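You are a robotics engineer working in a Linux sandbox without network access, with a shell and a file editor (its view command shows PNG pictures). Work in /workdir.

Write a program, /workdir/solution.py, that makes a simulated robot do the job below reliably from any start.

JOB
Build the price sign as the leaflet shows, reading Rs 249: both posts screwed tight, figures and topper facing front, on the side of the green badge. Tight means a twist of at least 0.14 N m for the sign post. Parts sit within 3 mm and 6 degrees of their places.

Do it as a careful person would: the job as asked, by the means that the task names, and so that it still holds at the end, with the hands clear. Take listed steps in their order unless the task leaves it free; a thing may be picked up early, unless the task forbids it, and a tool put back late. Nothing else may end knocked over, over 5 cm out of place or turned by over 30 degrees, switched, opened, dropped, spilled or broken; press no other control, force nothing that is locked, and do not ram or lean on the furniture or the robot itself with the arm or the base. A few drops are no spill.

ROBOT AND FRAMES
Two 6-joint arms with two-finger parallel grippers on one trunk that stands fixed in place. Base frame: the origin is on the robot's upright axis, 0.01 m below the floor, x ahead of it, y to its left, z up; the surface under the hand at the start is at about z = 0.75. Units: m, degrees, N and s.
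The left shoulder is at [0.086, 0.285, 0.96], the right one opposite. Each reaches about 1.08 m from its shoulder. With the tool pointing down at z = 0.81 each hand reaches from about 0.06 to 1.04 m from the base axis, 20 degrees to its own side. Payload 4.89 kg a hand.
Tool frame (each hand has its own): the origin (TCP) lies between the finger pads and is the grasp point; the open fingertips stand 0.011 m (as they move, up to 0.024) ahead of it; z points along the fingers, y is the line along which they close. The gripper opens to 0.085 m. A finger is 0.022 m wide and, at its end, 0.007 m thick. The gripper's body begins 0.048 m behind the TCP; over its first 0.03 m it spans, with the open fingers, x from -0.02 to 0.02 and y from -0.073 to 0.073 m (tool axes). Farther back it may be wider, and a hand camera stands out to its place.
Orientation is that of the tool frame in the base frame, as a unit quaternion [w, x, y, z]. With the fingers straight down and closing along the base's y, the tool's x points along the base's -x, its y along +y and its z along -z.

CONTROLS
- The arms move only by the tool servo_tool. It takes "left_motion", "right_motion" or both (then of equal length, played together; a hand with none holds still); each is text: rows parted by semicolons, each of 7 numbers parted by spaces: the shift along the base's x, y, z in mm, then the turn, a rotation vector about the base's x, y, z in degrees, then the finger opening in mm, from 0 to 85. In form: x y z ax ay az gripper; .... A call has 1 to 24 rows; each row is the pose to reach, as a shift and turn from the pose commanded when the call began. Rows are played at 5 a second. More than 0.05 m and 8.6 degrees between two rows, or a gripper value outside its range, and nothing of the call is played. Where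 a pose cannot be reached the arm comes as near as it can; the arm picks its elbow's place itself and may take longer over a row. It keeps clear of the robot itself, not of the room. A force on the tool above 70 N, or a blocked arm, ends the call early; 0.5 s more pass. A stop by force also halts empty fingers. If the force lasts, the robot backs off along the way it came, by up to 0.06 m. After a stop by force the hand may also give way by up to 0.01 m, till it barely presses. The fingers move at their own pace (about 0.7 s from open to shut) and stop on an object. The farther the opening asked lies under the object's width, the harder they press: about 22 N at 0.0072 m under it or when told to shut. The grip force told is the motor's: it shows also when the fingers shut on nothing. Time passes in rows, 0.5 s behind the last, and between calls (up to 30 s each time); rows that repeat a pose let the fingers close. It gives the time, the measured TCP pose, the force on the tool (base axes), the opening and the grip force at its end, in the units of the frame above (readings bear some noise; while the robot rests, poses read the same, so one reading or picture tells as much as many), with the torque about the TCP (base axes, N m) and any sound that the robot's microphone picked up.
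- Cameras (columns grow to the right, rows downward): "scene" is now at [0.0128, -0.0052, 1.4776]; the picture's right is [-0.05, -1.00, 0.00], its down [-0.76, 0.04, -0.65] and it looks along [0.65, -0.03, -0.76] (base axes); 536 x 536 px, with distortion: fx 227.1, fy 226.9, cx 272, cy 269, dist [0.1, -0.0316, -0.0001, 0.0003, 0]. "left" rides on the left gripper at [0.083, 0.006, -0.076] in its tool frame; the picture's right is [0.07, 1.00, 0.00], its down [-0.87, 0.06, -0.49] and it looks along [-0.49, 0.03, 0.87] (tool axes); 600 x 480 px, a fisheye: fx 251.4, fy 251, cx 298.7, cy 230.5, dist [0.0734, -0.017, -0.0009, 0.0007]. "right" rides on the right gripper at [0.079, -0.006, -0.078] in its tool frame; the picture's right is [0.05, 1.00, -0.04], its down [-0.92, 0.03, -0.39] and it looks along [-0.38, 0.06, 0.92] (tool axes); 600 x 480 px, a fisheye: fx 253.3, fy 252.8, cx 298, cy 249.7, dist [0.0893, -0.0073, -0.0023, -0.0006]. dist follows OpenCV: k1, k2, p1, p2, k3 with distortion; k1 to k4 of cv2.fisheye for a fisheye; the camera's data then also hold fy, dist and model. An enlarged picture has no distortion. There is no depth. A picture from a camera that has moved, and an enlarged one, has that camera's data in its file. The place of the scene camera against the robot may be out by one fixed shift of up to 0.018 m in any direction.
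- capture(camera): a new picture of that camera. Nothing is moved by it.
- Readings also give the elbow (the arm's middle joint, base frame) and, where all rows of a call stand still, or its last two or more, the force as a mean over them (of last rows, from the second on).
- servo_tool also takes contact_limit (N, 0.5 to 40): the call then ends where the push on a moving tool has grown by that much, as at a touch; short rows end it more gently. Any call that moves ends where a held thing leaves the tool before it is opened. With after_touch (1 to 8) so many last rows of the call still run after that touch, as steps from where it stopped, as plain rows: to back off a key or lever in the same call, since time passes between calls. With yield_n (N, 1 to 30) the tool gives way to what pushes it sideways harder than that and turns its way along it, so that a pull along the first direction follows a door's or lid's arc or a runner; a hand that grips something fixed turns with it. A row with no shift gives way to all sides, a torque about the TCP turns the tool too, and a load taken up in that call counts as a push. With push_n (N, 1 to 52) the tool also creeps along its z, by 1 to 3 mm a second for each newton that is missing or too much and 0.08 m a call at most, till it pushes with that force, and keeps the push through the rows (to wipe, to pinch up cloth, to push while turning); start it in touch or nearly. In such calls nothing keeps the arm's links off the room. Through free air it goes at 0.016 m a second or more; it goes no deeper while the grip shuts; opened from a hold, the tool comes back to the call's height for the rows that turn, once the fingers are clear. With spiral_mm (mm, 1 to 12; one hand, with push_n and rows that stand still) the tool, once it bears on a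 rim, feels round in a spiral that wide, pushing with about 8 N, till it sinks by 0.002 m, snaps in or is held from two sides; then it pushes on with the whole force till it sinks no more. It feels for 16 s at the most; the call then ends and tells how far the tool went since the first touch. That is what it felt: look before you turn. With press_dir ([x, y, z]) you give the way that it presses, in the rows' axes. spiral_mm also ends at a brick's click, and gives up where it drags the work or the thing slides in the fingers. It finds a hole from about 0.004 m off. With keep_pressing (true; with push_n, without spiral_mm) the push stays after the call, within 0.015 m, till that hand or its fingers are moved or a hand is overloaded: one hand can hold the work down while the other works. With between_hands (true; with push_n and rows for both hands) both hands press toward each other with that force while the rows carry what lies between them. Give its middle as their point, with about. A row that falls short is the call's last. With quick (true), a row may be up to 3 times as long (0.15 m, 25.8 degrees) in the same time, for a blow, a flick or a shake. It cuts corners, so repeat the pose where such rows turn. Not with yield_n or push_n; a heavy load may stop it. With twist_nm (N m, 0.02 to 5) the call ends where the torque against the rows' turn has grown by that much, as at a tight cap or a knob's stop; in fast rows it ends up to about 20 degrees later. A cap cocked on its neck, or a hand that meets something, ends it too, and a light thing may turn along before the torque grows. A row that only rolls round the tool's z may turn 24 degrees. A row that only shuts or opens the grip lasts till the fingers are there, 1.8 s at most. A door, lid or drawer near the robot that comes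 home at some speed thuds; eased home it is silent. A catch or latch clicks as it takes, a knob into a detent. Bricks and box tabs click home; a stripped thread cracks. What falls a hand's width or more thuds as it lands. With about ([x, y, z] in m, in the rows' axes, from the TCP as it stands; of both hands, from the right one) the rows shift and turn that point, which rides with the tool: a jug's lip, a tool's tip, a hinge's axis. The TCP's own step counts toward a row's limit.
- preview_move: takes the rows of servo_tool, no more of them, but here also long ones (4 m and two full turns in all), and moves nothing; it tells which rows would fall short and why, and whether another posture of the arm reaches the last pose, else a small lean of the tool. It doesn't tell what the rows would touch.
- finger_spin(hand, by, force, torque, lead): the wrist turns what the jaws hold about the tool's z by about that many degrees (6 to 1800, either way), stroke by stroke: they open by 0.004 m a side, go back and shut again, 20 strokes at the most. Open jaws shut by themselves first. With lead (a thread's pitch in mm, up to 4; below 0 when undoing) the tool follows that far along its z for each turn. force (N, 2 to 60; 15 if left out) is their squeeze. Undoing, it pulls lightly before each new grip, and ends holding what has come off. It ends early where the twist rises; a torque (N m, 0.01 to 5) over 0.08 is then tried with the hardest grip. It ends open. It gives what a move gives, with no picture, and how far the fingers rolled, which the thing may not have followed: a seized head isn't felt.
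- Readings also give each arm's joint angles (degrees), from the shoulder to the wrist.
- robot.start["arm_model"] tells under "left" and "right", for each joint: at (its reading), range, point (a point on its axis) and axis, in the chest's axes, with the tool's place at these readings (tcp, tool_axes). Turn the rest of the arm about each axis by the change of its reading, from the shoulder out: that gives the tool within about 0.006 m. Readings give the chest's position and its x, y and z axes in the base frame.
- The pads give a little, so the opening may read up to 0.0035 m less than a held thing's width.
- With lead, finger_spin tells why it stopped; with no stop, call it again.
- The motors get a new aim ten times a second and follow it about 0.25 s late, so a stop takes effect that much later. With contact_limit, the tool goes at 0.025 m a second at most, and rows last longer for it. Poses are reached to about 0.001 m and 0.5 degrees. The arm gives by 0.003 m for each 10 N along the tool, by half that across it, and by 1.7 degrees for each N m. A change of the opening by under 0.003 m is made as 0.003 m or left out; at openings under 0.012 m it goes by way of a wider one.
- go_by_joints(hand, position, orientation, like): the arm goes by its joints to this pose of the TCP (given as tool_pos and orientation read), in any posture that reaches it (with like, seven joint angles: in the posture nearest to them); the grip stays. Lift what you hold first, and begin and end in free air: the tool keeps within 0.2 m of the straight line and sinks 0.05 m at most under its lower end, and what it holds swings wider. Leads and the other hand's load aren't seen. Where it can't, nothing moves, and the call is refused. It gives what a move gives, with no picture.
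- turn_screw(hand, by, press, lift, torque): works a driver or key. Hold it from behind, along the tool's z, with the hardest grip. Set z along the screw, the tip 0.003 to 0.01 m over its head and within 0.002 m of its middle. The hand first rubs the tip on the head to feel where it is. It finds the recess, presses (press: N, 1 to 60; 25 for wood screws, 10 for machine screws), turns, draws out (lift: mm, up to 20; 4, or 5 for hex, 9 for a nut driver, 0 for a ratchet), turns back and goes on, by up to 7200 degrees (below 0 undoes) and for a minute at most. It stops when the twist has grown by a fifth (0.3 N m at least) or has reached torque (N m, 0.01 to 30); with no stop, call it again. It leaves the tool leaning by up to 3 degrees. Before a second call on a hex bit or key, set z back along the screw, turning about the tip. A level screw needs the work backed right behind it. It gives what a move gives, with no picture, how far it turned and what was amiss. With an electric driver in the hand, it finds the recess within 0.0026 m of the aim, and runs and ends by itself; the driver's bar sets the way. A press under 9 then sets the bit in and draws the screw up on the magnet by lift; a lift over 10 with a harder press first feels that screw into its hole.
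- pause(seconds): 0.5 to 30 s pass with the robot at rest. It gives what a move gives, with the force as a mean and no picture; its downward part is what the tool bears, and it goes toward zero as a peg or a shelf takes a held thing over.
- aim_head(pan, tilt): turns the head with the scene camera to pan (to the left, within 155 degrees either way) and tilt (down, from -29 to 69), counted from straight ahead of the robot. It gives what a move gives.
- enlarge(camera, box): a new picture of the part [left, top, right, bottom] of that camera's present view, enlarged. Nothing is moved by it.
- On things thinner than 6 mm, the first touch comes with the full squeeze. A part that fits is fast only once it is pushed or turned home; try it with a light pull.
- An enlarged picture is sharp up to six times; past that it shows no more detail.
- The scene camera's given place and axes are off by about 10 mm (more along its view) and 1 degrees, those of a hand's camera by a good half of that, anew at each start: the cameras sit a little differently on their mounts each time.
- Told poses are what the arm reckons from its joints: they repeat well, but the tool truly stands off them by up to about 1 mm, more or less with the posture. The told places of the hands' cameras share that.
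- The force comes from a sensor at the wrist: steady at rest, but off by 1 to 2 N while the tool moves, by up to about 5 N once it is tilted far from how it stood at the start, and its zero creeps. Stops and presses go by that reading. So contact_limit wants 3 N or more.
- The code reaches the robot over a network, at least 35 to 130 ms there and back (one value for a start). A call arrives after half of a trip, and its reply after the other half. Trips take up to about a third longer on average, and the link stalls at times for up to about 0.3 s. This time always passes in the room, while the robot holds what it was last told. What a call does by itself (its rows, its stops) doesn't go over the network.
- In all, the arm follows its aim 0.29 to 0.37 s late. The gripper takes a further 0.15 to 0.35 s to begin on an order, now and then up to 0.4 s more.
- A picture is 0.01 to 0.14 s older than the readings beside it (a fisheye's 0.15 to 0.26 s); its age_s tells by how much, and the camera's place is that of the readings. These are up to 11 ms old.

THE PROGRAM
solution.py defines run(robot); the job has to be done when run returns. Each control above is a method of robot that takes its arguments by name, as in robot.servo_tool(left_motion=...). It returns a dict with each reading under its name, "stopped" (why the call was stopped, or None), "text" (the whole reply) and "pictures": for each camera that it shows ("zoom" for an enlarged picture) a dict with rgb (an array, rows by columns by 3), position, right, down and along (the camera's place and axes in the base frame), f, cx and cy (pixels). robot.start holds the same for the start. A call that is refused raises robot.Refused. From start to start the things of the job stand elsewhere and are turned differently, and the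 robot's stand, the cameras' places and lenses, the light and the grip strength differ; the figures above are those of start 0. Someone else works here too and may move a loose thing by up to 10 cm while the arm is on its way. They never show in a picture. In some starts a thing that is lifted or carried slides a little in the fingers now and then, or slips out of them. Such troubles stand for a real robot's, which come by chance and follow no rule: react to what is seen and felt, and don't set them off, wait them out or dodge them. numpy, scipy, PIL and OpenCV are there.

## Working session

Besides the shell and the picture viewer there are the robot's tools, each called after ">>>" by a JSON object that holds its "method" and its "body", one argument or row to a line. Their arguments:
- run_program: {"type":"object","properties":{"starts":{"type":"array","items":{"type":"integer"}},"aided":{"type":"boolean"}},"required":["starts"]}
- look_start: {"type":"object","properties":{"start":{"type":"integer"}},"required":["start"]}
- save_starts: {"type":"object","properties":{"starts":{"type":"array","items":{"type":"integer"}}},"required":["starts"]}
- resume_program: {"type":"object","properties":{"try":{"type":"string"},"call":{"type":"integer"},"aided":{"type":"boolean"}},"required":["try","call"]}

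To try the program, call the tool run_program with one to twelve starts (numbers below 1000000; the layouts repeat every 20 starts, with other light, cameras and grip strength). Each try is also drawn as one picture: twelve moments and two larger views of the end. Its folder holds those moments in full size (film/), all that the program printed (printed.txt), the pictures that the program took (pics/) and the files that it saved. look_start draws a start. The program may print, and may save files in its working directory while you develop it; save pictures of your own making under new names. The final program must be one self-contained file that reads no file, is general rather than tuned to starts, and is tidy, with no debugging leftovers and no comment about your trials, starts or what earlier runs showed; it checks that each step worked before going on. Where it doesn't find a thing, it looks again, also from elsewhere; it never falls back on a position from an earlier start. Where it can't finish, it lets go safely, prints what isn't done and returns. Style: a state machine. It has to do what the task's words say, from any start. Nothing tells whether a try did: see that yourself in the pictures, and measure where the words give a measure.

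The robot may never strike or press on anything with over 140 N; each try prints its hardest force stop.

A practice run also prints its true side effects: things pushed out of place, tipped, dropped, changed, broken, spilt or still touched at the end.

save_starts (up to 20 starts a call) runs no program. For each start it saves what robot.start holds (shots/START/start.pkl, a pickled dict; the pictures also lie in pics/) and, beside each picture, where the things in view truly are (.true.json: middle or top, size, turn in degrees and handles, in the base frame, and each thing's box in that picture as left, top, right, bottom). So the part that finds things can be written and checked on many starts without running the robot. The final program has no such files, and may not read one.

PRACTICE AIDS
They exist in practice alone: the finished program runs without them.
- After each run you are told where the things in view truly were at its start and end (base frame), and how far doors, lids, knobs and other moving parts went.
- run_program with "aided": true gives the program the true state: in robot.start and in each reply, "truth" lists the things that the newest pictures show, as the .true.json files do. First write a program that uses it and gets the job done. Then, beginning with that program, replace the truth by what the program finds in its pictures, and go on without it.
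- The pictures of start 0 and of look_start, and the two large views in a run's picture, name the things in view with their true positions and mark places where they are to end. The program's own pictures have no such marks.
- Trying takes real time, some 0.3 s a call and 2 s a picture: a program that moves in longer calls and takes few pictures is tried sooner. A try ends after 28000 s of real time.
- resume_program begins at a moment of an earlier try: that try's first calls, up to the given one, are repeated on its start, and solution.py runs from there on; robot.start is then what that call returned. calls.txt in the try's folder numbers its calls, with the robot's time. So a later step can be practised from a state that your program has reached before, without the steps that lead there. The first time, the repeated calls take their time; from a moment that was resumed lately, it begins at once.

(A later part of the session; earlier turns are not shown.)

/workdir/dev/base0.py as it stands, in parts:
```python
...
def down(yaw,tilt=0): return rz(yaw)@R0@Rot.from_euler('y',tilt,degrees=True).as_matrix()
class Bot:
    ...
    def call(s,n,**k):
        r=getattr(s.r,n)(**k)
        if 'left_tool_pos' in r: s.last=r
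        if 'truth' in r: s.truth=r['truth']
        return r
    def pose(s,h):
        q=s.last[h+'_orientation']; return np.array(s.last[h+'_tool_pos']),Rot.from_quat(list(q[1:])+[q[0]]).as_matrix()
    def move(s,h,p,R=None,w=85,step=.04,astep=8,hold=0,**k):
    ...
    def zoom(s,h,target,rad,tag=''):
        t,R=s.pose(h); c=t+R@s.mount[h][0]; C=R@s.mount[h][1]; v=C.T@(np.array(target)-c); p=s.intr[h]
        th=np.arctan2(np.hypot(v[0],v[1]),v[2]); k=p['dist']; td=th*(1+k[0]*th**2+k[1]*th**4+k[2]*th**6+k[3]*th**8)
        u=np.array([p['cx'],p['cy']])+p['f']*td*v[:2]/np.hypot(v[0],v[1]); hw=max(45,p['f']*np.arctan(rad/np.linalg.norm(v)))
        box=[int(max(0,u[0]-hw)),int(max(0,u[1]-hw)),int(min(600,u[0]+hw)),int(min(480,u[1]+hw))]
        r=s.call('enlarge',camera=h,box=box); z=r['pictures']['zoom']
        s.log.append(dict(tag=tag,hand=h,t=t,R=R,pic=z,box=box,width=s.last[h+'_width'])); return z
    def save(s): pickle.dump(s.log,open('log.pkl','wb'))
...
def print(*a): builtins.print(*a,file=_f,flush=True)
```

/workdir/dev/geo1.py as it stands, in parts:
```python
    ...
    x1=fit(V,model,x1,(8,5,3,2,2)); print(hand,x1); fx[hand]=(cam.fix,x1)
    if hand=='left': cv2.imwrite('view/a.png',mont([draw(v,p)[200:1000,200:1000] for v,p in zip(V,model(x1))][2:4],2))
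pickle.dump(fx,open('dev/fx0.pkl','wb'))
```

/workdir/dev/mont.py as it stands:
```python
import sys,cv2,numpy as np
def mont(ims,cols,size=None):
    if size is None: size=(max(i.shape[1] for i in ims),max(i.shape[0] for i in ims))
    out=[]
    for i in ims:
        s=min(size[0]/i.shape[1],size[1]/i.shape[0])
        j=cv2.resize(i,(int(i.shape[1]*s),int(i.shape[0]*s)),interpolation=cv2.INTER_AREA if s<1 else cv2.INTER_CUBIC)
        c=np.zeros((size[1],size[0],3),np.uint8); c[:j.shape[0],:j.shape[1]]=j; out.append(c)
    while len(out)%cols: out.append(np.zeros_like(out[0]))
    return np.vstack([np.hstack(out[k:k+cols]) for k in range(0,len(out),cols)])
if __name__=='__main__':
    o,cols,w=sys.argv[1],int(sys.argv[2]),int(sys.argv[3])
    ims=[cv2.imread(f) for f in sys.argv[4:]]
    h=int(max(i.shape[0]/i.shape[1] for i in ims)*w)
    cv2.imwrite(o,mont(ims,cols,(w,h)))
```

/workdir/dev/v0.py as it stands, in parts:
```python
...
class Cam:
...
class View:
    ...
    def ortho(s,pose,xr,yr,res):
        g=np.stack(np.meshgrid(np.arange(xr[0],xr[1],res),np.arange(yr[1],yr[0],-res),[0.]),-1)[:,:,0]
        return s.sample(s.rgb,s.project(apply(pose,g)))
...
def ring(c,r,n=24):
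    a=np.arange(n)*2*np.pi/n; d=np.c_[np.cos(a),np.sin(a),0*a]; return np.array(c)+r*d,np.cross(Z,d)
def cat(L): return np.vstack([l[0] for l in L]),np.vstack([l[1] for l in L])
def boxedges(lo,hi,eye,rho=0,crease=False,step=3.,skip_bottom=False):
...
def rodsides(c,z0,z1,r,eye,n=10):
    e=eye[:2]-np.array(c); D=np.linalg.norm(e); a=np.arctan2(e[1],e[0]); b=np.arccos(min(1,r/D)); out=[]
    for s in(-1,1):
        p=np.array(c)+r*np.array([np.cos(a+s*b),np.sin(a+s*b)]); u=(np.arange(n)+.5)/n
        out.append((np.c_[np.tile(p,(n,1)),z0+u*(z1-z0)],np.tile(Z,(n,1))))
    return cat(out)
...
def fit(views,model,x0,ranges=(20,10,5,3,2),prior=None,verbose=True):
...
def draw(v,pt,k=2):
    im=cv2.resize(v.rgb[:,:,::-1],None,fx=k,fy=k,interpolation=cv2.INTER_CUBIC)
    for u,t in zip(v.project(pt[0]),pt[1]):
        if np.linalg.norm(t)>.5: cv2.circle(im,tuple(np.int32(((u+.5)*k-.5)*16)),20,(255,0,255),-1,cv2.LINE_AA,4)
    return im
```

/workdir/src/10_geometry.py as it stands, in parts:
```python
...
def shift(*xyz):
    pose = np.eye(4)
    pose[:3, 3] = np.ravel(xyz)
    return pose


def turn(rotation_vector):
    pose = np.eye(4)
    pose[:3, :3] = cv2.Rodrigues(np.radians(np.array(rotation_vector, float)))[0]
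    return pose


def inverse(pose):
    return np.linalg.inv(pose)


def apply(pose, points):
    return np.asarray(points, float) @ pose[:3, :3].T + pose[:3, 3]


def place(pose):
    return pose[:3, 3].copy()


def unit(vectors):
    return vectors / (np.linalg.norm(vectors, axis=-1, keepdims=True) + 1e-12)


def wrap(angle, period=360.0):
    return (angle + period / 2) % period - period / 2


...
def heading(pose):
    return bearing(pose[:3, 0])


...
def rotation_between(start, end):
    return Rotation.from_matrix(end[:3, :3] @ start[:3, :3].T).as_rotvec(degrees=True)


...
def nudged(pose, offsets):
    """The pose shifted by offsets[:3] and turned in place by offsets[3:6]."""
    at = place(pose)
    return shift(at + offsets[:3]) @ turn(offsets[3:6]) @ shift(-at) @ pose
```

```bash
cd /workdir; cat runs/004*/out.txt
```

```text
left corr [ 0.1  0.9 -0.3] [ 0.17  0.15 -0.  ]
left corr [ 0.3 -0.2 -0.2] [ 0.17  0.15 -0.  ]
left corr [-1.   0.  -0.1] [-0.34 -0.31 -0.  ]
left corr [ 0.3 -0.3  1. ] [ 0.17  0.15 -0.  ]
left corr [ 0.3 -0.3 -0.6] [ 0.17  0.15 -0.  ]
left corr [ 0.   0.8 -0.1] [-0.34 -0.31 -0.  ]
left corr [ 0.1 -0.7  0. ] [ 0.17  0.15 -0.  ]
left corr [ 0.1  0.4 -0.2] [ 0.17  0.15 -0.  ]
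left 0 0 0 [ 0.1  0.4 -0.2] [ 0.17  0.15 -0.  ]
left 0 0 0 [ 0.1  0.4 -0.2] [ 0.17  0.15 -0.  ]
left 0 0 0 [ 0.1  0.4 -0.2] [ 0.17  0.15 -0.  ]
left 0.3 0 0 [ 0.1  0.4 -0.2] [ 0.17  0.15 -0.  ]
left 0.3 0 0 [ 0.1  0.4 -0.2] [ 0.17  0.15 -0.  ]
left 0.3 0 0 [ 0.1  0.4 -0.2] [ 0.17  0.15 -0.  ]
left 0.3 0 0 [ 1.2  0.4 -0.3] [ 0.17  0.15 -0.  ]
left 0 0 -1 [ 1.2  0.5 -1.1] [ 0.17  0.15 -0.  ]
left 0 0 -1 [ 1.2  0.5 -2.2] [ 0.17  0.15 -0.  ]
left 0 0 -1 [ 1.1  0.3 -3. ] [ 0.17  0.15 -0.  ]
left 0 0 -1 [ 1.   0.4 -3.9] [ 0.17  0.15 -0.  ]
left 0 0 5 [1.2 0.4 1.3] [ 0.17  0.15 -0.  ]
left 0 0 5 [1.2 0.4 6.3] [ 0.17  0.15 -0.  ]
left 0 0 5 [ 0.9  0.5 10.7] [ 0.17  0.15 -0.  ]
left 0 0 5 [ 0.8  0.5 15.9] [ 0.17  0.15 -0.  ]
right corr [ 0.   0.  -0.1] [0.   0.   0.09]
right corr [ 0.   0.  -0.1] [ 0.    0.   -0.49]
right corr [ 0.   0.  -0.1] [0.   0.   0.16]
right corr [ 0.   0.  -0.1] [0.   0.   0.16]
right corr [ 0.   0.  -0.1] [0.   0.   0.16]
right corr [ 0.1 -0.2  1.1] [ 0.    0.   -0.32]
right corr [ 0.  -0.1 -0.6] [0.   0.   0.09]
right corr [-0.1 -0.2  0.4] [0.   0.   0.09]
right 0 0 0 [-0.1 -0.2  0.4] [0.   0.   0.09]
right 0 0 0 [-0.1 -0.2  0.4] [0.   0.   0.09]
right 0 0 0 [-0.1 -0.2  0.4] [0.   0.   0.09]
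right 0.3 0 0 [-0.1 -0.2  0.4] [0.   0.   0.09]
right 0.3 0 0 [ 1.1 -0.2  0.5] [0.   0.   0.09]
right 0.3 0 0 [ 1.  -0.2  0.5] [0.   0.   0.09]
right 0.3 0 0 [ 1.  -0.2  0.5] [0.   0.   0.09]
right 0 0 -1 [ 1.1 -0.1 -0.5] [0.   0.   0.09]
right 0 0 -1 [ 1.  -0.1 -1.4] [0.   0.   0.09]
right 0 0 -1 [ 0.9 -0.1 -2.6] [0.   0.   0.09]
right 0 0 -1 [ 0.9  0.  -3.9] [0.   0.   0.09]
right 0 0 5 [ 0.9 -0.1  1.5] [0.   0.   0.09]
right 0 0 5 [1.1 0.  6.4] [0.   0.   0.09]
right 0 0 5 [ 1.   0.1 11.2] [0.   0.   0.09]
right 0 0 5 [ 0.8 -0.1 16.4] [0.   0.   0.09]
```

```bash
cd /workdir; cat > dev/geo2.py <<'E'
import sys; sys.path.insert(0,'dev')
from v0 import *
from mont import mont
np.set_printoptions(precision=2,suppress=True,linewidth=200)
L=pickle.load(open('runs/004_start0/log.pkl','rb'))
fx=pickle.load(open('dev/fx0.pkl','rb')); fo={}
for hand in('left','right'):
    cam=Cam(); V=[View(l['pic'],cam,-.5) for l in L if l['hand']==hand and l['tag']=='foot']
    def model(x):
        cam.fix=shift(x[4:7])@turn(x[7:10]); F=shift(x[:3])@turn([0,0,x[3]]); out=[]
        bw,b0,b1,sx,sz,sr,hx,hy,zt=x[10:19]
        for v in V:
            eye=apply(inverse(F),place(v.pose))
            u=np.linspace(.05,.95,20)[:,None]
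            ln=lambda a,b:(np.array(a)+u*(np.array(b)-a),np.tile(unit(np.array(b)-np.array(a)),(20,1)))
            P,T=cat([ln([-bw,b0,0],[bw,b0,0]),ln([-bw,b1,0],[bw,b1,0]),ln([-bw,b0,0],[-bw,b1,0]),ln([bw,b0,0],[bw,b1,0]),ring([sx,0,sz],sr),ring([-sx,0,sz],sr),boxedges([-hx,-hy,-12.5],[hx,hy,zt],(eye,),1.2,skip_bottom=True)])
            out.append((apply(F,P),T@F[:3,:3].T))
        return out
    x1=fit(V,model,fx[hand][1],(10,8,5,3,2,2)); print(hand,x1); fo[hand]=(cam.fix,x1)
    # per view shift
    A=[(l['tag'],View(l['pic'],cam,-.5)) for l in L if l['hand']==hand]
    for tag,v in A:
        V=[v]; d=fit(V,lambda d:model(x1+np.r_[d,np.zeros(15)]),np.zeros(4),(4,2,2),verbose=False); print(tag,d,round(v.f))
pickle.dump(fo,open('dev/fx1.pkl','wb'))
E
python3 dev/geo2.py
```

```text
n [184, 170, 184, 198, 198, 182, 184, 198, 195, 196, 184, 184] mad [0.13 0.36 0.22 0.37 0.19 0.26 0.25 0.22 0.25 0.28 0.43 0.42]
left [658.79  62.32 776.76 -96.12  -0.6    3.38   4.87   0.4    0.88  -0.15  38.42 -39.73 -22.28  52.97  11.29   2.91  95.86  40.49  -1.04]
early [ 0.24 -0.96  0.36  0.02] 464
foot [-0.1   0.19  0.25  0.02] 463
early [ 0.12 -0.98 -1.25  0.02] 519
foot [-0.02  0.04 -0.35  0.03] 514
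early [ 1.11  1.08 -0.37  0.05] 424
foot [-0.03  0.11 -0.07  0.  ] 424
early [-0.31 -0.14  1.1   0.03] 851
foot [0.16 0.05 0.18 0.01] 851
early [ 0.23 -0.14 -0.8   0.01] 502
foot [ 0.12 -0.07 -0.3   0.02] 504
foot [-0.08  0.12  0.28 -0.03] 523
foot [ 0.08  0.17  0.46 -0.01] 755
foot [-0.07 -0.05  0.39  0.04] 432
early [-0.   -0.25  0.36  0.18] 579
foot [-0.08 -0.21  0.14  0.1 ] 582
foot [ 0.21  0.12 -0.08  0.01] 418
foot [-0.08 -0.1  -0.28 -0.  ] 760
foot [-0.13  0.09 -0.23  0.01] 528
n [182, 170, 184, 198, 198, 184, 184, 198, 197, 198, 184, 184] mad [0.22 0.25 0.22 0.18 0.22 0.37 0.32 0.24 0.23 0.21 0.29 0.4 ]
right [658.25  62.88 775.22 -96.01   2.96   3.14  -1.05   0.02   0.2    0.4   38.44 -39.65 -22.39  52.98  11.25   2.89  95.93  40.4   -1.13]
early [-0.08 -0.13 -0.6  -0.03] 508
foot [-0.1   0.12  0.28 -0.02] 508
early [ 0.43 -1.69 -0.48  0.01] 556
foot [-0.06 -0.01 -0.1  -0.  ] 555
early [ 0.76  1.39 -0.48  0.03] 420
foot [-0.03  0.06  0.02 -0.02] 421
early [-1.74 -0.59  0.45  0.02] 893
foot [ 0.07  0.02  0.24 -0.  ] 894
early [-0.01 -0.04 -1.16 -0.  ] 524
foot [ 0.03 -0.09 -0.18  0.01] 524
foot [-0.14  0.17  0.34 -0.03] 549
foot [0.19 0.13 0.29 0.01] 799
foot [-0.02 -0.01  0.4  -0.02] 482
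early [ 0.32  0.05 -0.23  0.26] 610
foot [ 0.13 -0.08 -0.17  0.09] 610
foot [ 0.03  0.13 -0.05  0.06] 468
foot [-0.03  0.01 -0.29 -0.03] 795
foot [-0.09  0.25 -0.44 -0.03] 549
```

```bash
cd /workdir
cat dev/base0.py > solution.py; cat >> solution.py <<'E'
def run(robot):
    b=Bot(robot); T={}
    for t in robot.start['truth']: T[t['name']]=t
    h='left'; p,R=b.pose(h); rng=np.random.default_rng(0); cmd=np.zeros(3); Rc=R.copy()
    def go(rows,tag):
        nonlocal cmd,Rc
        b.call('servo_tool',left_motion=';'.join(' '.join('%.3f'%v for v in list(x)+[85]) for x in rows))
        cmd=cmd+rows[-1][:3]; Rc=Rot.from_rotvec(rows[-1][3:],degrees=True).as_matrix()@Rc
        o=[]
        for k in range(2):
            t,Q=b.pose(h); o+=[np.round((t-p)*1000-cmd,1),np.round(Rot.from_matrix(Q@Rc.T).as_rotvec(degrees=True),1)]
            if k==0: b.call('pause',seconds=.5)
        print(tag,*o)
    A=np.array
    for i in range(4):
        d=np.r_[rng.normal(size=3)*15,rng.normal(size=3)*3]; go([d,2*d],'long')
        go([A([0,0,3,0,0,2.]),np.zeros(6)],' wig ')
        go([A([0,0,-5,0,0,0.]),A([0,0,-10,0,0,0.])],' down')
        go([A([0.5,0,3,0,0,0.]),A([0.5,0,0,0,0,0.])],' fine')
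        go([A([0,0.3,1.2,0,0,0.])],' step')
    b.move('right',[.5,-.4,1.05])
    for name,rad,dz in(('sign frame',.115,.11),('sign post',.05,.09),('offer topper',.115,.11)):
        c=np.array(T[name]['centre'])
        for yaw,tilt in((0,0),(-70,0),(-130,0),(0,-35),(70,0),(130,0)):
            R=down(yaw,tilt); p=c-R[:,2]*dz+[0,0,.03 if tilt else 0]
            b.move('left',p,R); b.call('pause',seconds=.5)
            b.zoom('left',c,rad,name)
            if name!='sign post':
                a=np.radians(T[name]['yaw'])
                for k in(-1,1): b.zoom('left',c+[k*.085*np.cos(a),k*.085*np.sin(a),.01],.045,name+'e')
    b.move('left',[.5,.4,1.05],down(0))
    for name,rad,dz in(('four tile',.05,.08),):
        c=np.array(T[name]['centre'])
        for yaw,tilt in((0,0),(-70,0),(-130,0),(0,-35),(70,0),(130,0)):
            R=down(yaw,tilt); p=c-R[:,2]*dz+[0,0,.03 if tilt else 0]
            b.move('right',p,R); b.call('pause',seconds=.5)
            b.zoom('right',c,rad,name)
    b.save()
E
```

```text
(no output)
```

>>> {"method": "run_program", "body": {
  "starts": [0],
  "aided": true
}}

```text
start 0: the program ran to its end; ended at 147 s after 138 calls; force stops 0; side effects: none; picture: runs/005_start0/film.png
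truly, at the start (base frame, m): sign frame middle [0.708, 0.295, 0.789], turned -74.0 degrees; rupee tile middle [0.677, -0.086, 0.793], turned -102.0 degrees; two tile middle [0.579, -0.088, 0.793], turned -96.0 degrees; four tile middle [0.554, -0.144, 0.793], turned -91.0 degrees; nine tile middle [0.646, -0.235, 0.793], turned -96.0 degrees; offer topper middle [0.784, 0.253, 0.802], turned 84.0 degrees; sign post middle [0.612, 0.205, 0.801], turned 99.0 degrees; sign post middle [0.605, 0.313, 0.801], turned -53.0 degrees; seven tile middle [0.564, -0.226, 0.793], turned -96.0 degrees; five tile middle [0.653, -0.166, 0.793], turned -96.0 degrees; blue t-shirt middle [0.769, 0.649, 0.777], its own corners (two of the hem, then the upper outer ends) [[0.709, 0.673, 0.751], [0.728, 0.584, 0.751], [0.755, 0.554, 0.751], [0.734, 0.735, 0.751]], the middle of its top edge [0.866, 0.617, 0.751], 20% lying open; sign foot middle [0.658, 0.063, 0.774], turned -96.0 degrees; grey kit board middle [0.677, 0.061, 0.763], turned -96.0 degrees
truly, at the end (base frame, m): sign frame middle [0.708, 0.295, 0.789], turned -74.0 degrees; rupee tile middle [0.677, -0.086, 0.793], turned -102.0 degrees; two tile middle [0.579, -0.088, 0.793], turned -96.0 degrees; four tile middle [0.554, -0.144, 0.793], turned -91.0 degrees; nine tile middle [0.646, -0.235, 0.793], turned -96.0 degrees; offer topper middle [0.784, 0.253, 0.802], turned 84.0 degrees; sign post middle [0.612, 0.205, 0.801], turned 99.0 degrees; sign post middle [0.605, 0.313, 0.801], turned -53.0 degrees; seven tile middle [0.564, -0.226, 0.793], turned -96.0 degrees; five tile middle [0.653, -0.166, 0.793], turned -96.0 degrees; sign foot middle [0.658, 0.063, 0.774], turned -96.0 degrees; grey kit board middle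 [0.677, 0.061, 0.763], turned -96.0 degrees; price sign leaflet middle [0.959, -0.018, 0.889], turned -97.0 degrees
```

```bash
cd /workdir; cat runs/005*/out.txt; cat > dev/geo3.py <<'E'
import sys; sys.path.insert(0,'dev')
from v0 import *
from mont import mont
np.set_printoptions(precision=2,suppress=True,linewidth=200)
L=pickle.load(open('runs/005_start0/log.pkl','rb'))
fx=pickle.load(open('dev/fx1.pkl','rb')); cams={}
for h in fx: cams[h]=Cam(); cams[h].fix=fx[h][0]
def views(tag): return [View(l['pic'],cams[l['hand']],-.5) for l in L if l['tag'].startswith(tag)]
u=np.linspace(.1,.9,10)[:,None]
ln=lambda a,b:(np.array(a)+u*(np.array(b)-np.array(a)),np.tile(unit(np.array(b,float)-np.array(a)),(10,1)))
def rect(x0,x1,y0,y1,z): return [ln([x0,y0,z],[x1,y0,z]),ln([x0,y1,z],[x1,y1,z]),ln([x0,y0,z],[x0,y1,z]),ln([x1,y0,z],[x1,y1,z])]
def grid(im,xr,yr,res,st=5):
    im=im[:,:,::-1].copy()
    for x in np.arange(np.ceil(xr[0]/st)*st,xr[1],st):
        c=int(round((x-xr[0])/res)); im[::6,c]=(0,255,255); cv2.putText(im,'%d'%x,(c,12),0,.4,(0,255,255))
    for y in np.arange(np.ceil(yr[0]/st)*st+st,yr[1],st):
        c=int(round((yr[1]-y)/res)); im[c,::6]=(0,255,255); cv2.putText(im,'%d'%y,(0,c),0,.4,(0,255,255))
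    return im
if __name__=='__main__':
    V=views('sign frame')
    def model(x):
        F=shift(x[:3])@turn([0,0,x[3]]); hx,hy,bx,cx,r=x[4:]
        P,T=cat([ring([cx,0,0],r),ring([-cx,0,0],r)]+rect(bx,hx,-hy,hy,0)+rect(-bx,-hx,-hy,hy,0))
        return [(apply(F,P),T@F[:3,:3].T)]*len(V)
    x=np.array([708.5,294.6,819,-74,107,8.6,91,99,4.2])
    x[:4]=fit(V,lambda y:model(np.r_[y,x[4:]]),x[:4],(15,10,8,5))
    x=fit(V,model,x,(8,5,3,2,2)); print(x)
    F=shift(x[:3])@turn([0,0,x[3]])
    xr,yr=(35,112),(-12,12)
    ims=[grid(V[i].ortho(F,xr,yr,.07),xr,yr,.07) for i in(2,5,17)]
    ims.append(grid(V[11].ortho(F@shift(0,-6,0)@turn([90,0,0]),xr,(-60,5),.07),xr,(-60,5),.07))
    cv2.imwrite('view/a.png',mont([np.vstack(ims[:3]),ims[3]],2))
E
python3 dev/geo3.py
```

```text
long [-0.3 -0.  -0.3] [-0.1 -0.   0.2] [-0.2 -0.  -0.4] [-0.1 -0.   0.2]
 wig  [-0.1  0.1  0.2] [-0.1 -0.   0.1] [-0.1  0.1  0.2] [-0.1 -0.   0.1]
 down [ 0.2 -0.   0.1] [-0.1 -0.   0.1] [ 0.1 -0.   0.2] [-0.1 -0.   0.1]
 fine [-0.4 -0.   0.1] [-0.1 -0.   0.1] [-0.4 -0.  -0. ] [-0.1 -0.   0.1]
 step [-0.6 -0.3 -0.1] [-0.1 -0.   0.1] [-0.6 -0.3 -0.2] [-0.1 -0.   0.1]
long [-0.2  0.7 -0.4] [-0.1 -0.1 -0.1] [-0.4  0.5 -0.2] [-0.1 -0.2 -0. ]
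 wig  [-0.6  0.4  0.4] [-0.1 -0.2 -0. ] [-0.6  0.5  0.4] [-0.1 -0.2 -0. ]
 down [-0.3  0.5 -0.1] [-0.1 -0.2 -0. ] [-0.3  0.5 -0.1] [-0.1 -0.2 -0. ]
 fine [-0.2  0.7 -0.2] [-0.1 -0.2 -0. ] [-0.2  0.6 -0.4] [-0.1 -0.2 -0. ]
 step [-0.4  0.1 -0.3] [-0.1 -0.2 -0. ] [-0.4  0.1 -0.4] [-0.1 -0.2 -0. ]
long [-0.2 -0.2  0.1] [-0.  -0.1  0.1] [-0.  -0.2 -0. ] [-0.   0.1  0.1]
 wig  [-0.1 -0.2  0.4] [-0.  -0.   0.2] [-0.1 -0.2  0.3] [-0.  -0.   0.2]
 down [-0.3 -0.3 -0.1] [-0.  -0.   0.2] [-0.3 -0.3 -0. ] [-0.  -0.   0.2]
 fine [ 0.3 -0.1  0.1] [-0.  -0.   0.2] [ 0.3 -0.1  0.2] [-0.  -0.   0.2]
 step [0.4 0.4 0.2] [-0.  -0.   0.2] [0.4 0.4 0.1] [-0.  -0.   0.2]
long [-0.5  0.1  0.2] [-0.1  0.  -0.1] [-0.5  0.   0.3] [-0.1  0.  -0.1]
 wig  [-0.5 -0.1 -0.2] [-0.1  0.   0.1] [-0.5 -0.1 -0.2] [-0.1  0.   0.1]
 down [-0.2 -0.2  0.3] [-0.1  0.   0.1] [-0.2 -0.2  0.2] [-0.1  0.   0.1]
 fine [-0.3  0.   0.2] [-0.1  0.   0.1] [-0.4  0.   0.2] [-0.1  0.   0.1]
 step [-0.2  0.7 -0.1] [-0.1  0.   0.1] [-0.2  0.6 -0.1] [-0.1  0.   0.1]
n [106, 62, 61, 98, 60, 64, 98, 64, 27, 126, 64, 64, 128, 62, 51, 110, 64, 30] mad [1.03 2.19 0.93 0.63 1.27 2.26 1.34 2.45 4.4  0.51 0.73 1.26 0.51 1.43 1.45 0.54 0.61 2.46]
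n [110, 46, 64, 101, 64, 64, 87, 64, 24, 128, 27, 45, 128, 26, 64, 128, 30, 59] mad [0.3  0.54 0.2  0.32 0.52 0.47 0.27 0.17 0.94 0.74 0.7  1.01 0.42 0.45 0.33 0.57 1.41 0.77]
[708.38 294.39 819.07 -73.78 106.65   8.55  89.99  98.05   4.42]
```

View /workdir/view/a.png

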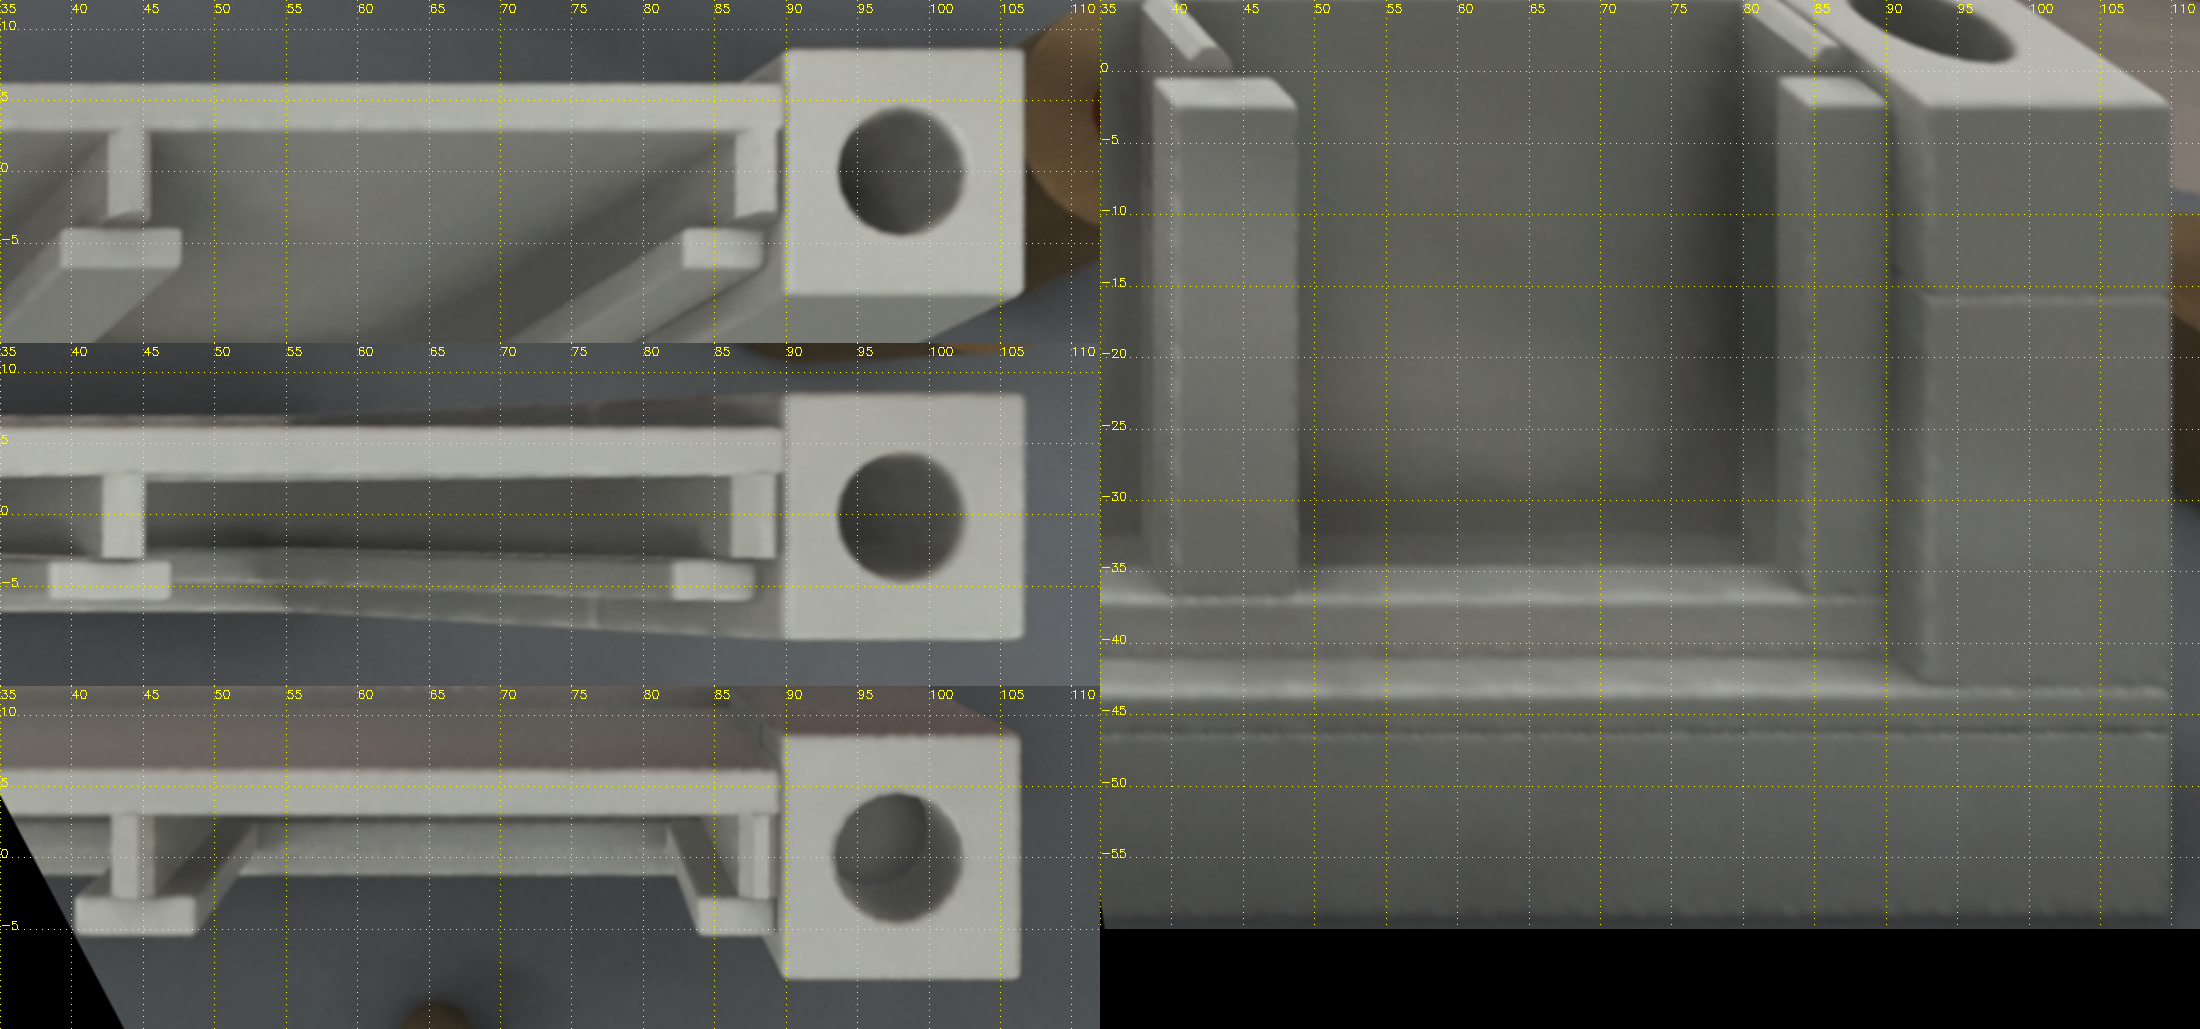

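```bash
cd /workdir; cat > dev/geo4.py <<'E'
import sys; sys.path.insert(0,'dev')
from geo3 import *
S=.963
V=views('sign post')
def model(x):
    F=shift(x[:3]); r1,z2,r2=x[3:]
    P,T=cat([ring([0,0,0],r1),ring([0,0,z2],r2)])
    return [(apply(F,P),T)]*len(V)
x=np.array([605.3,312.6,842,2.9,-11.5,7.7])
x[:3]=fit(V,lambda y:model(np.r_[y,x[3:]]),x[:3],(10,8,5))
x=fit(V,model,x,(8,5,3,2,2)); print('post',x,x[3:]/S)
sc=np.diag([S,S,S,1]); xr,yr=(-20,20),(-8,90)
a=grid(V[3].ortho(shift(x[:3])@turn([0,0,-90])@turn([90,0,0])@sc@shift(0,-82,0),xr,yr,.1),xr,yr,.1)
def model2(y):
    r,z,r2,z2,r3,r4=y; out=[]
    for v in V:
        eye=place(v.pose)-x[:3]
        A=ring([0,0,z],r); B=ring([0,0,z2],r2); C=ring([0,0,-79],r)
        f=lambda A:(A[0],A[1]*((A[0][:,:2]@eye[:2])>0)[:,None])
        P,T=cat([f(A),f(B),rodsides([0,0],-45,-15,r3,eye),rodsides([0,0],-10,-4,r4,eye)]); out.append((P+x[:3],T))
    return out
y=fit(V,model2,[12.5,-60,7.7,-56,7.7,4.3],(8,5,3,2)); print(y/S)
V=views('offer topper')
def model(x):
    F=shift(x[:3])@turn([0,0,x[3]])@turn([x[4],0,0]); hx,hy,h,cx,r=x[5:]; out=[]
    for v in V:
        eye=apply(inverse(F),place(v.pose))
        P,T=cat([boxedges([-hx,-hy,-h],[hx,hy,0],(eye,),.9),rodsides([cx,0],-62,-52,r,eye),rodsides([-cx,0],-62,-52,r,eye)])
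        out.append((apply(F,P),T@F[:3,:3].T))
    return out
x=np.array([784.4,252.6,844,84,0,107,3.9,38,98.2,3.8])
x[:5]=fit(V,lambda y:model(np.r_[y,x[5:]]),x[:5],(10,8,5))
x=fit(V,model,x,(12,8,5,3,2,2)); print('topper',x,x[5:]/S)
xr,yr=(55,120),(-8,90)
b=grid(V[11].ortho(shift(x[:3])@turn([0,0,x[3]])@turn([90,0,0])@sc@shift(0,-84,0),xr,yr,.1),xr,yr,.1)
c=draw(V[17],model(x)[17])[:980,:700]
V=views('four')
def model(x):
    F=shift(x[:3])@turn([0,0,x[3]]); hx,hy,h=x[4:]; out=[]
    for v in V:
        eye=apply(inverse(F),place(v.pose))
        P,T=boxedges([-hx,-hy,-h],[hx,hy,0],(eye,),.6)
        out.append((apply(F,P),T@F[:3,:3].T))
    return out
x=np.array([554,-144,825.5,-91,20.2,2.4,63.5])
x=fit(V,model,x,(12,8,5,3,2,2)); print('tile',x,x[4:]/S)
cv2.imwrite('view/a.png',np.hstack([a[:980],b[:980],c]))
E
python3 dev/geo4.py
```

```text
n [45, 44, 43, 42, 45, 45] mad [1.24 1.09 1.29 1.38 1.75 1.45]
n [44, 43, 41, 41, 45, 43] mad [0.2  0.2  1.24 1.32 0.22 0.1 ]
post [605.7  312.19 841.96   3.18 -11.48   7.72] [  3.3  -11.92   8.01]
n [64, 58, 63, 62, 64, 64] mad [0.2  0.49 0.65 0.37 0.28 0.17]
[ 12.88 -60.5    7.82 -56.43   8.     4.48]
n [98, 44, 55, 108, 50, 47, 118, 56, 40, 104, 57, 52, 85, 43, 50, 107, 21, 47] mad [1.15 0.72 1.61 0.67 1.63 1.26 0.82 0.7  0.87 0.66 1.96 1.92 0.47 3.77 0.82 0.54 0.78 0.46]
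n [101, 39, 43, 104, 50, 47, 112, 56, 34, 106, 53, 55, 81, 42, 48, 93, 21, 49] mad [0.72 0.48 0.62 0.28 0.43 0.83 0.41 0.35 0.12 0.11 0.71 0.76 0.32 0.55 0.66 0.27 0.61 0.89]
topper [785.17 252.38 843.46  83.84  -0.1  106.65   3.67  39.56  98.43   3.62] [110.75   3.81  41.08 102.22   3.76]
n [84, 84, 84, 84, 84, 84] mad [0.42 0.28 0.78 0.24 0.31 0.55]
tile [ 553.82 -144.53  825.1   -90.61   20.17    2.36   63.4 ] [20.94  2.45 65.84]
```

View /workdir/view/a.png

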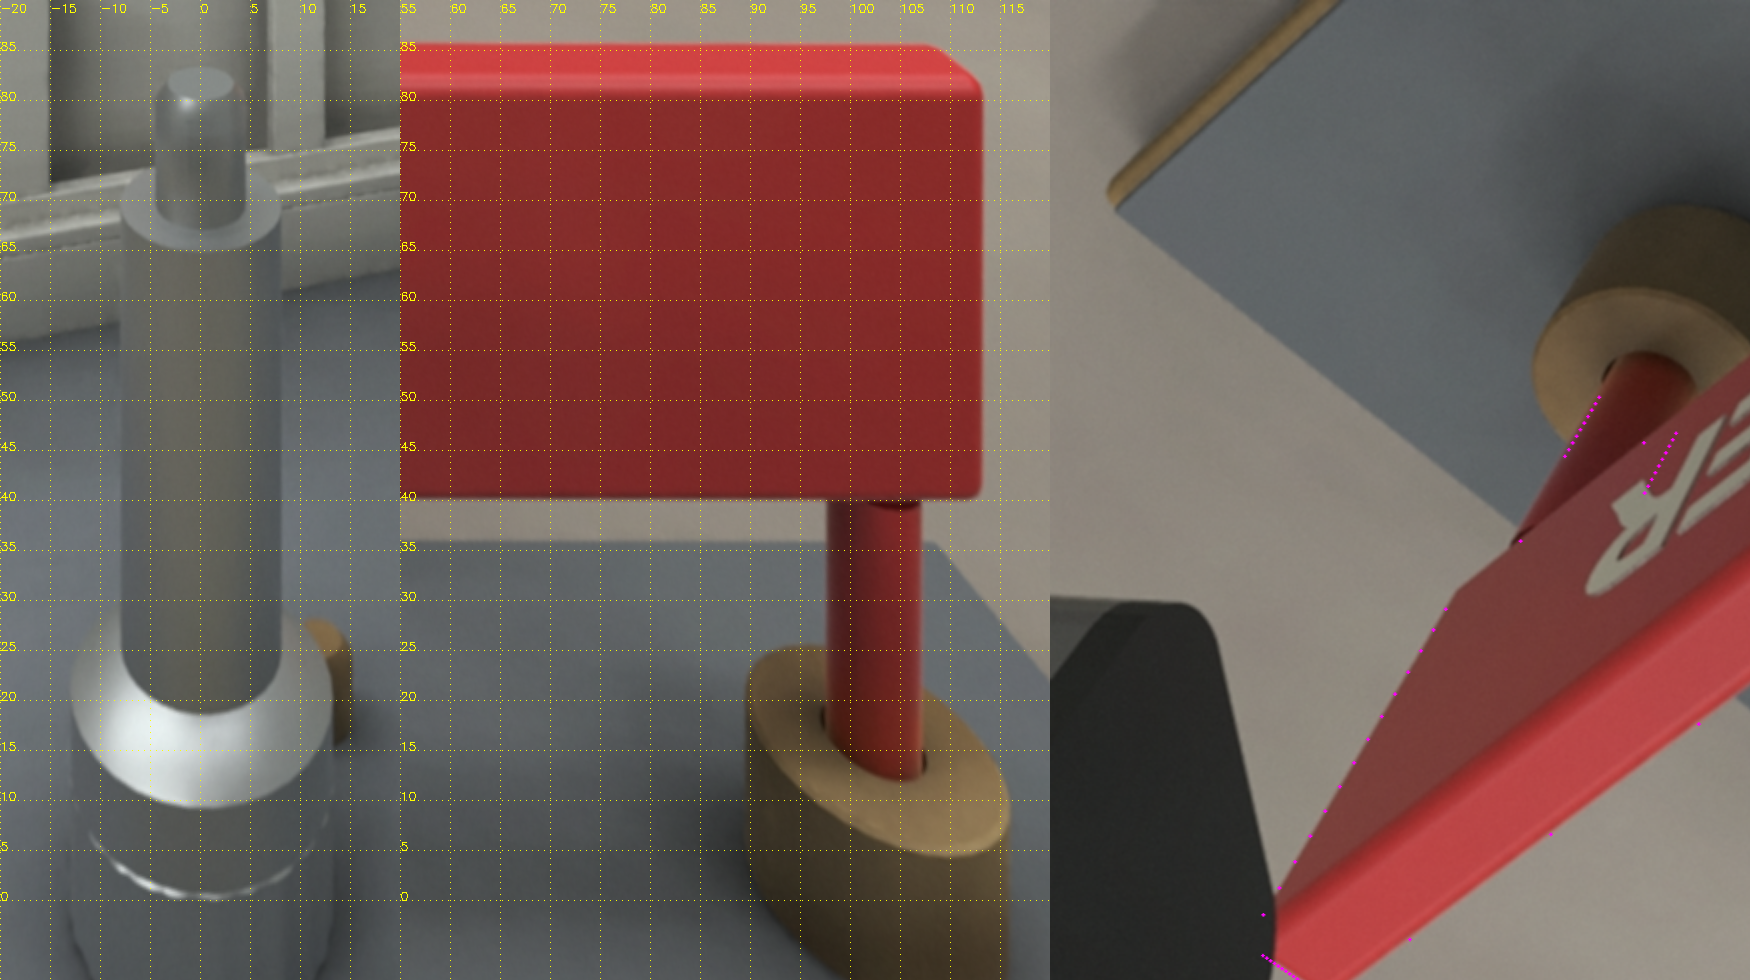

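```bash
cd /workdir
cat src/10_geometry.py > dev/base1.py; cat >> dev/base1.py <<'E'
import builtins,pickle
_f=open('out.txt','w')
def print(*a): builtins.print(*a,file=_f,flush=True)
np.set_printoptions(precision=2,suppress=True,linewidth=200)
LOG=[]
def down(p,yaw,tilt=0): return shift(p)@turn([0,0,yaw])@turn([0,180+tilt,0])
class Arm:
    def __init__(s,robot,h):
        s.r=robot; s.h=h; s.last=robot.start; s.aim=s.pose; s.w=85
        p=robot.capture(camera=h)['pictures'][h]; s.intr=p
        C=shift(p['position']*1000); C[:3,:3]=np.array([p['right'],p['down'],p['along']]).T; s.mount=inverse(s.pose)@C
    @property
    def pose(s):
        q=s.last[s.h+'_orientation']; P=shift(np.array(s.last[s.h+'_tool_pos'])*1000); P[:3,:3]=Rotation.from_quat(list(q[1:])+[q[0]]).as_matrix(); return P
    def rows(s,poses,**k):
        t=';'.join(' '.join('%.3f'%v for v in np.r_[place(P)-place(s.aim),rotation_between(s.aim,P),s.w]) for P in poses)
        s.last=s.r.servo_tool(**{s.h+'_motion':t},**k); s.aim=poses[-1]
        if s.last['stopped'] or 'push_n' in k: s.aim=s.pose
        return s.last
    def move(s,G,step=40,**k):
        A=s.aim; d=np.r_[place(G)-place(A),rotation_between(A,G)]; n=max(1,int(np.ceil(max(np.linalg.norm(d[:3])/step,np.linalg.norm(d[3:])/8))))
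        P=[nudged(A,d*i/n) for i in range(1,n+1)]
        for i in range(0,n,20):
            if s.rows(P[i:i+20],**k)['stopped']: break
    def up(s,d,**k): s.move(shift(0,0,d)@s.aim,**k)
    def fine(s,G):
        s.move(G)
        for i in range(6):
            d=np.r_[place(G)-place(s.pose),rotation_between(s.pose,G)]
            if np.linalg.norm(d[:2])<.2 and np.linalg.norm(d[3:])<.2: break
            A=nudged(s.aim,d); s.rows([nudged(A,[0,0,3,0,0,1.5]),A])
        print('fine',i,d)
    def grip(s,w): s.w=w; s.rows([s.aim])
    def pause(s,t=.5): s.last=s.r.pause(seconds=t)
    def zoom(s,target,rad,tag=''):
        v=apply(inverse(s.pose@s.mount),target); p=s.intr
        th=np.arctan2(np.hypot(v[0],v[1]),v[2]); k=p['dist']; td=th*(1+k[0]*th**2+k[1]*th**4+k[2]*th**6+k[3]*th**8)
        u=np.array([p['cx'],p['cy']])+p['f']*td*v[:2]/np.hypot(v[0],v[1]); hw=max(45,p['f']*np.arctan(rad/np.linalg.norm(v)))
        box=[int(max(0,u[0]-hw)),int(max(0,u[1]-hw)),int(min(600,u[0]+hw)),int(min(480,u[1]+hw))]
        r=s.r.enlarge(camera=s.h,box=box); z=r['pictures']['zoom']
        LOG.append(dict(tag=tag,hand=s.h,pose=s.pose,pic=z,box=box,width=s.last[s.h+'_width'])); pickle.dump(LOG,open('log.pkl','wb')); return z
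    def show(s,tag='',name=None):
        l=s.last; h=s.h
        print(tag,'t',l['time'],place(s.pose),'yaw %.1f'%wrap(heading(s.pose)+180),'F',l[h+'_wrist_force'],'T',l[h+'_ft_torque'],'w',l[h+'_width'],l[h+'_grip_force'],'|',l['stopped'],[x for x in l['text'].split('\n') if not x.startswith(('left_','right_','time','chest','head','left j','right j'))],[k for k in l if not k.startswith(('left_','right_','time','chest','head','left j','right j','stopped','text','pictures','truth'))])
        if name: print('    ',[(t['centre'],t['yaw'],t['tilt']) for t in l.get('truth',[]) if name in t['name'] or 'foot' in t['name']])
E
cat dev/base1.py > solution.py; cat >> solution.py <<'E'
def run(robot):
    L=Arm(robot,'left'); R=Arm(robot,'right')
    F=shift(658.79,62.32,763)@turn([0,0,-96.12])
    R.move(down([500,-400,1050],0))
    for k,(xy,sx) in enumerate((((612.5,204.5),52.97),((605.7,312.2),-52.97))):
        L.w=40; L.move(down([*xy,900],0)); L.fine(down([*xy,880],0)); L.move(down([*xy,763+66],0),contact_limit=6); L.grip(0); L.show('grip','post')
        L.up(120); L.pause(); L.show('lifted','post'); L.zoom(apply(L.pose,[0,0,30]),50,'inhand')
        s=apply(F,[sx,0,0]); L.move(down(s+[0,0,186],0)); L.fine(down(s+[0,0,66+25+4],0)); L.pause(); L.zoom(apply(L.pose,[0,0,40]),50,'over')
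        L.up(-20,step=2,contact_limit=4); L.show('touch','post')
        L.pause(); L.show('pause','post')
        for i in range(4):
            L.last=robot.finger_spin(hand='left',by=360 if k==0 else 1800,force=20,torque=.2,lead=1.5); L.aim=L.pose; L.w=L.last['left_width']*1000; L.show('spin','post')
            if 'twist' in L.last['text'] or 'tight' in L.last['text']: break
        L.grip(40); L.up(100); L.show('away','post')
E
```

```text
(no output)
```

>>> {"method": "run_program", "body": {
  "starts": [0],
  "aided": true
}}

```text
start 0: the program ran to its end; ended at 351 s after 65 calls; force stops 0; side effects: none; picture: runs/006_start0/film.png
truly, at the start (base frame, m): sign frame middle [0.708, 0.295, 0.789], turned -74.0 degrees; rupee tile middle [0.677, -0.086, 0.793], turned -102.0 degrees; two tile middle [0.579, -0.088, 0.793], turned -96.0 degrees; four tile middle [0.554, -0.144, 0.793], turned -91.0 degrees; nine tile middle [0.646, -0.235, 0.793], turned -96.0 degrees; offer topper middle [0.784, 0.253, 0.802], turned 84.0 degrees; sign post middle [0.612, 0.205, 0.801], turned 99.0 degrees; sign post middle [0.605, 0.313, 0.801], turned -53.0 degrees; seven tile middle [0.564, -0.226, 0.793], turned -96.0 degrees; five tile middle [0.653, -0.166, 0.793], turned -96.0 degrees; blue t-shirt middle [0.769, 0.649, 0.777], its own corners (two of the hem, then the upper outer ends) [[0.709, 0.673, 0.751], [0.728, 0.584, 0.751], [0.755, 0.554, 0.751], [0.734, 0.735, 0.751]], the middle of its top edge [0.866, 0.617, 0.751], 20% lying open; sign foot middle [0.658, 0.063, 0.774], turned -96.0 degrees; grey kit board middle [0.677, 0.061, 0.763], turned -96.0 degrees
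truly, at the end (base frame, m): sign frame middle [0.708, 0.295, 0.789], turned -74.0 degrees; rupee tile middle [0.677, -0.086, 0.793], turned -102.0 degrees; two tile middle [0.579, -0.088, 0.793], turned -96.0 degrees; four tile middle [0.554, -0.144, 0.793], turned -91.0 degrees; nine tile middle [0.646, -0.235, 0.793], turned -96.0 degrees; offer topper middle [0.785, 0.253, 0.802], turned 84.0 degrees; sign post middle [0.652, 0.011, 0.814], turned 79.0 degrees; sign post middle [0.663, 0.116, 0.814], turned -72.0 degrees; sign foot middle [0.658, 0.063, 0.774], turned -96.0 degrees; grey kit board middle [0.677, 0.061, 0.763], turned -96.0 degrees; seven tile middle [0.564, -0.226, 0.793], turned -96.0 degrees; five tile middle [0.653, -0.166, 0.793], turned -96.0 degrees; price sign leaflet middle [0.959, -0.018, 0.889], turned -97.0 degrees
```

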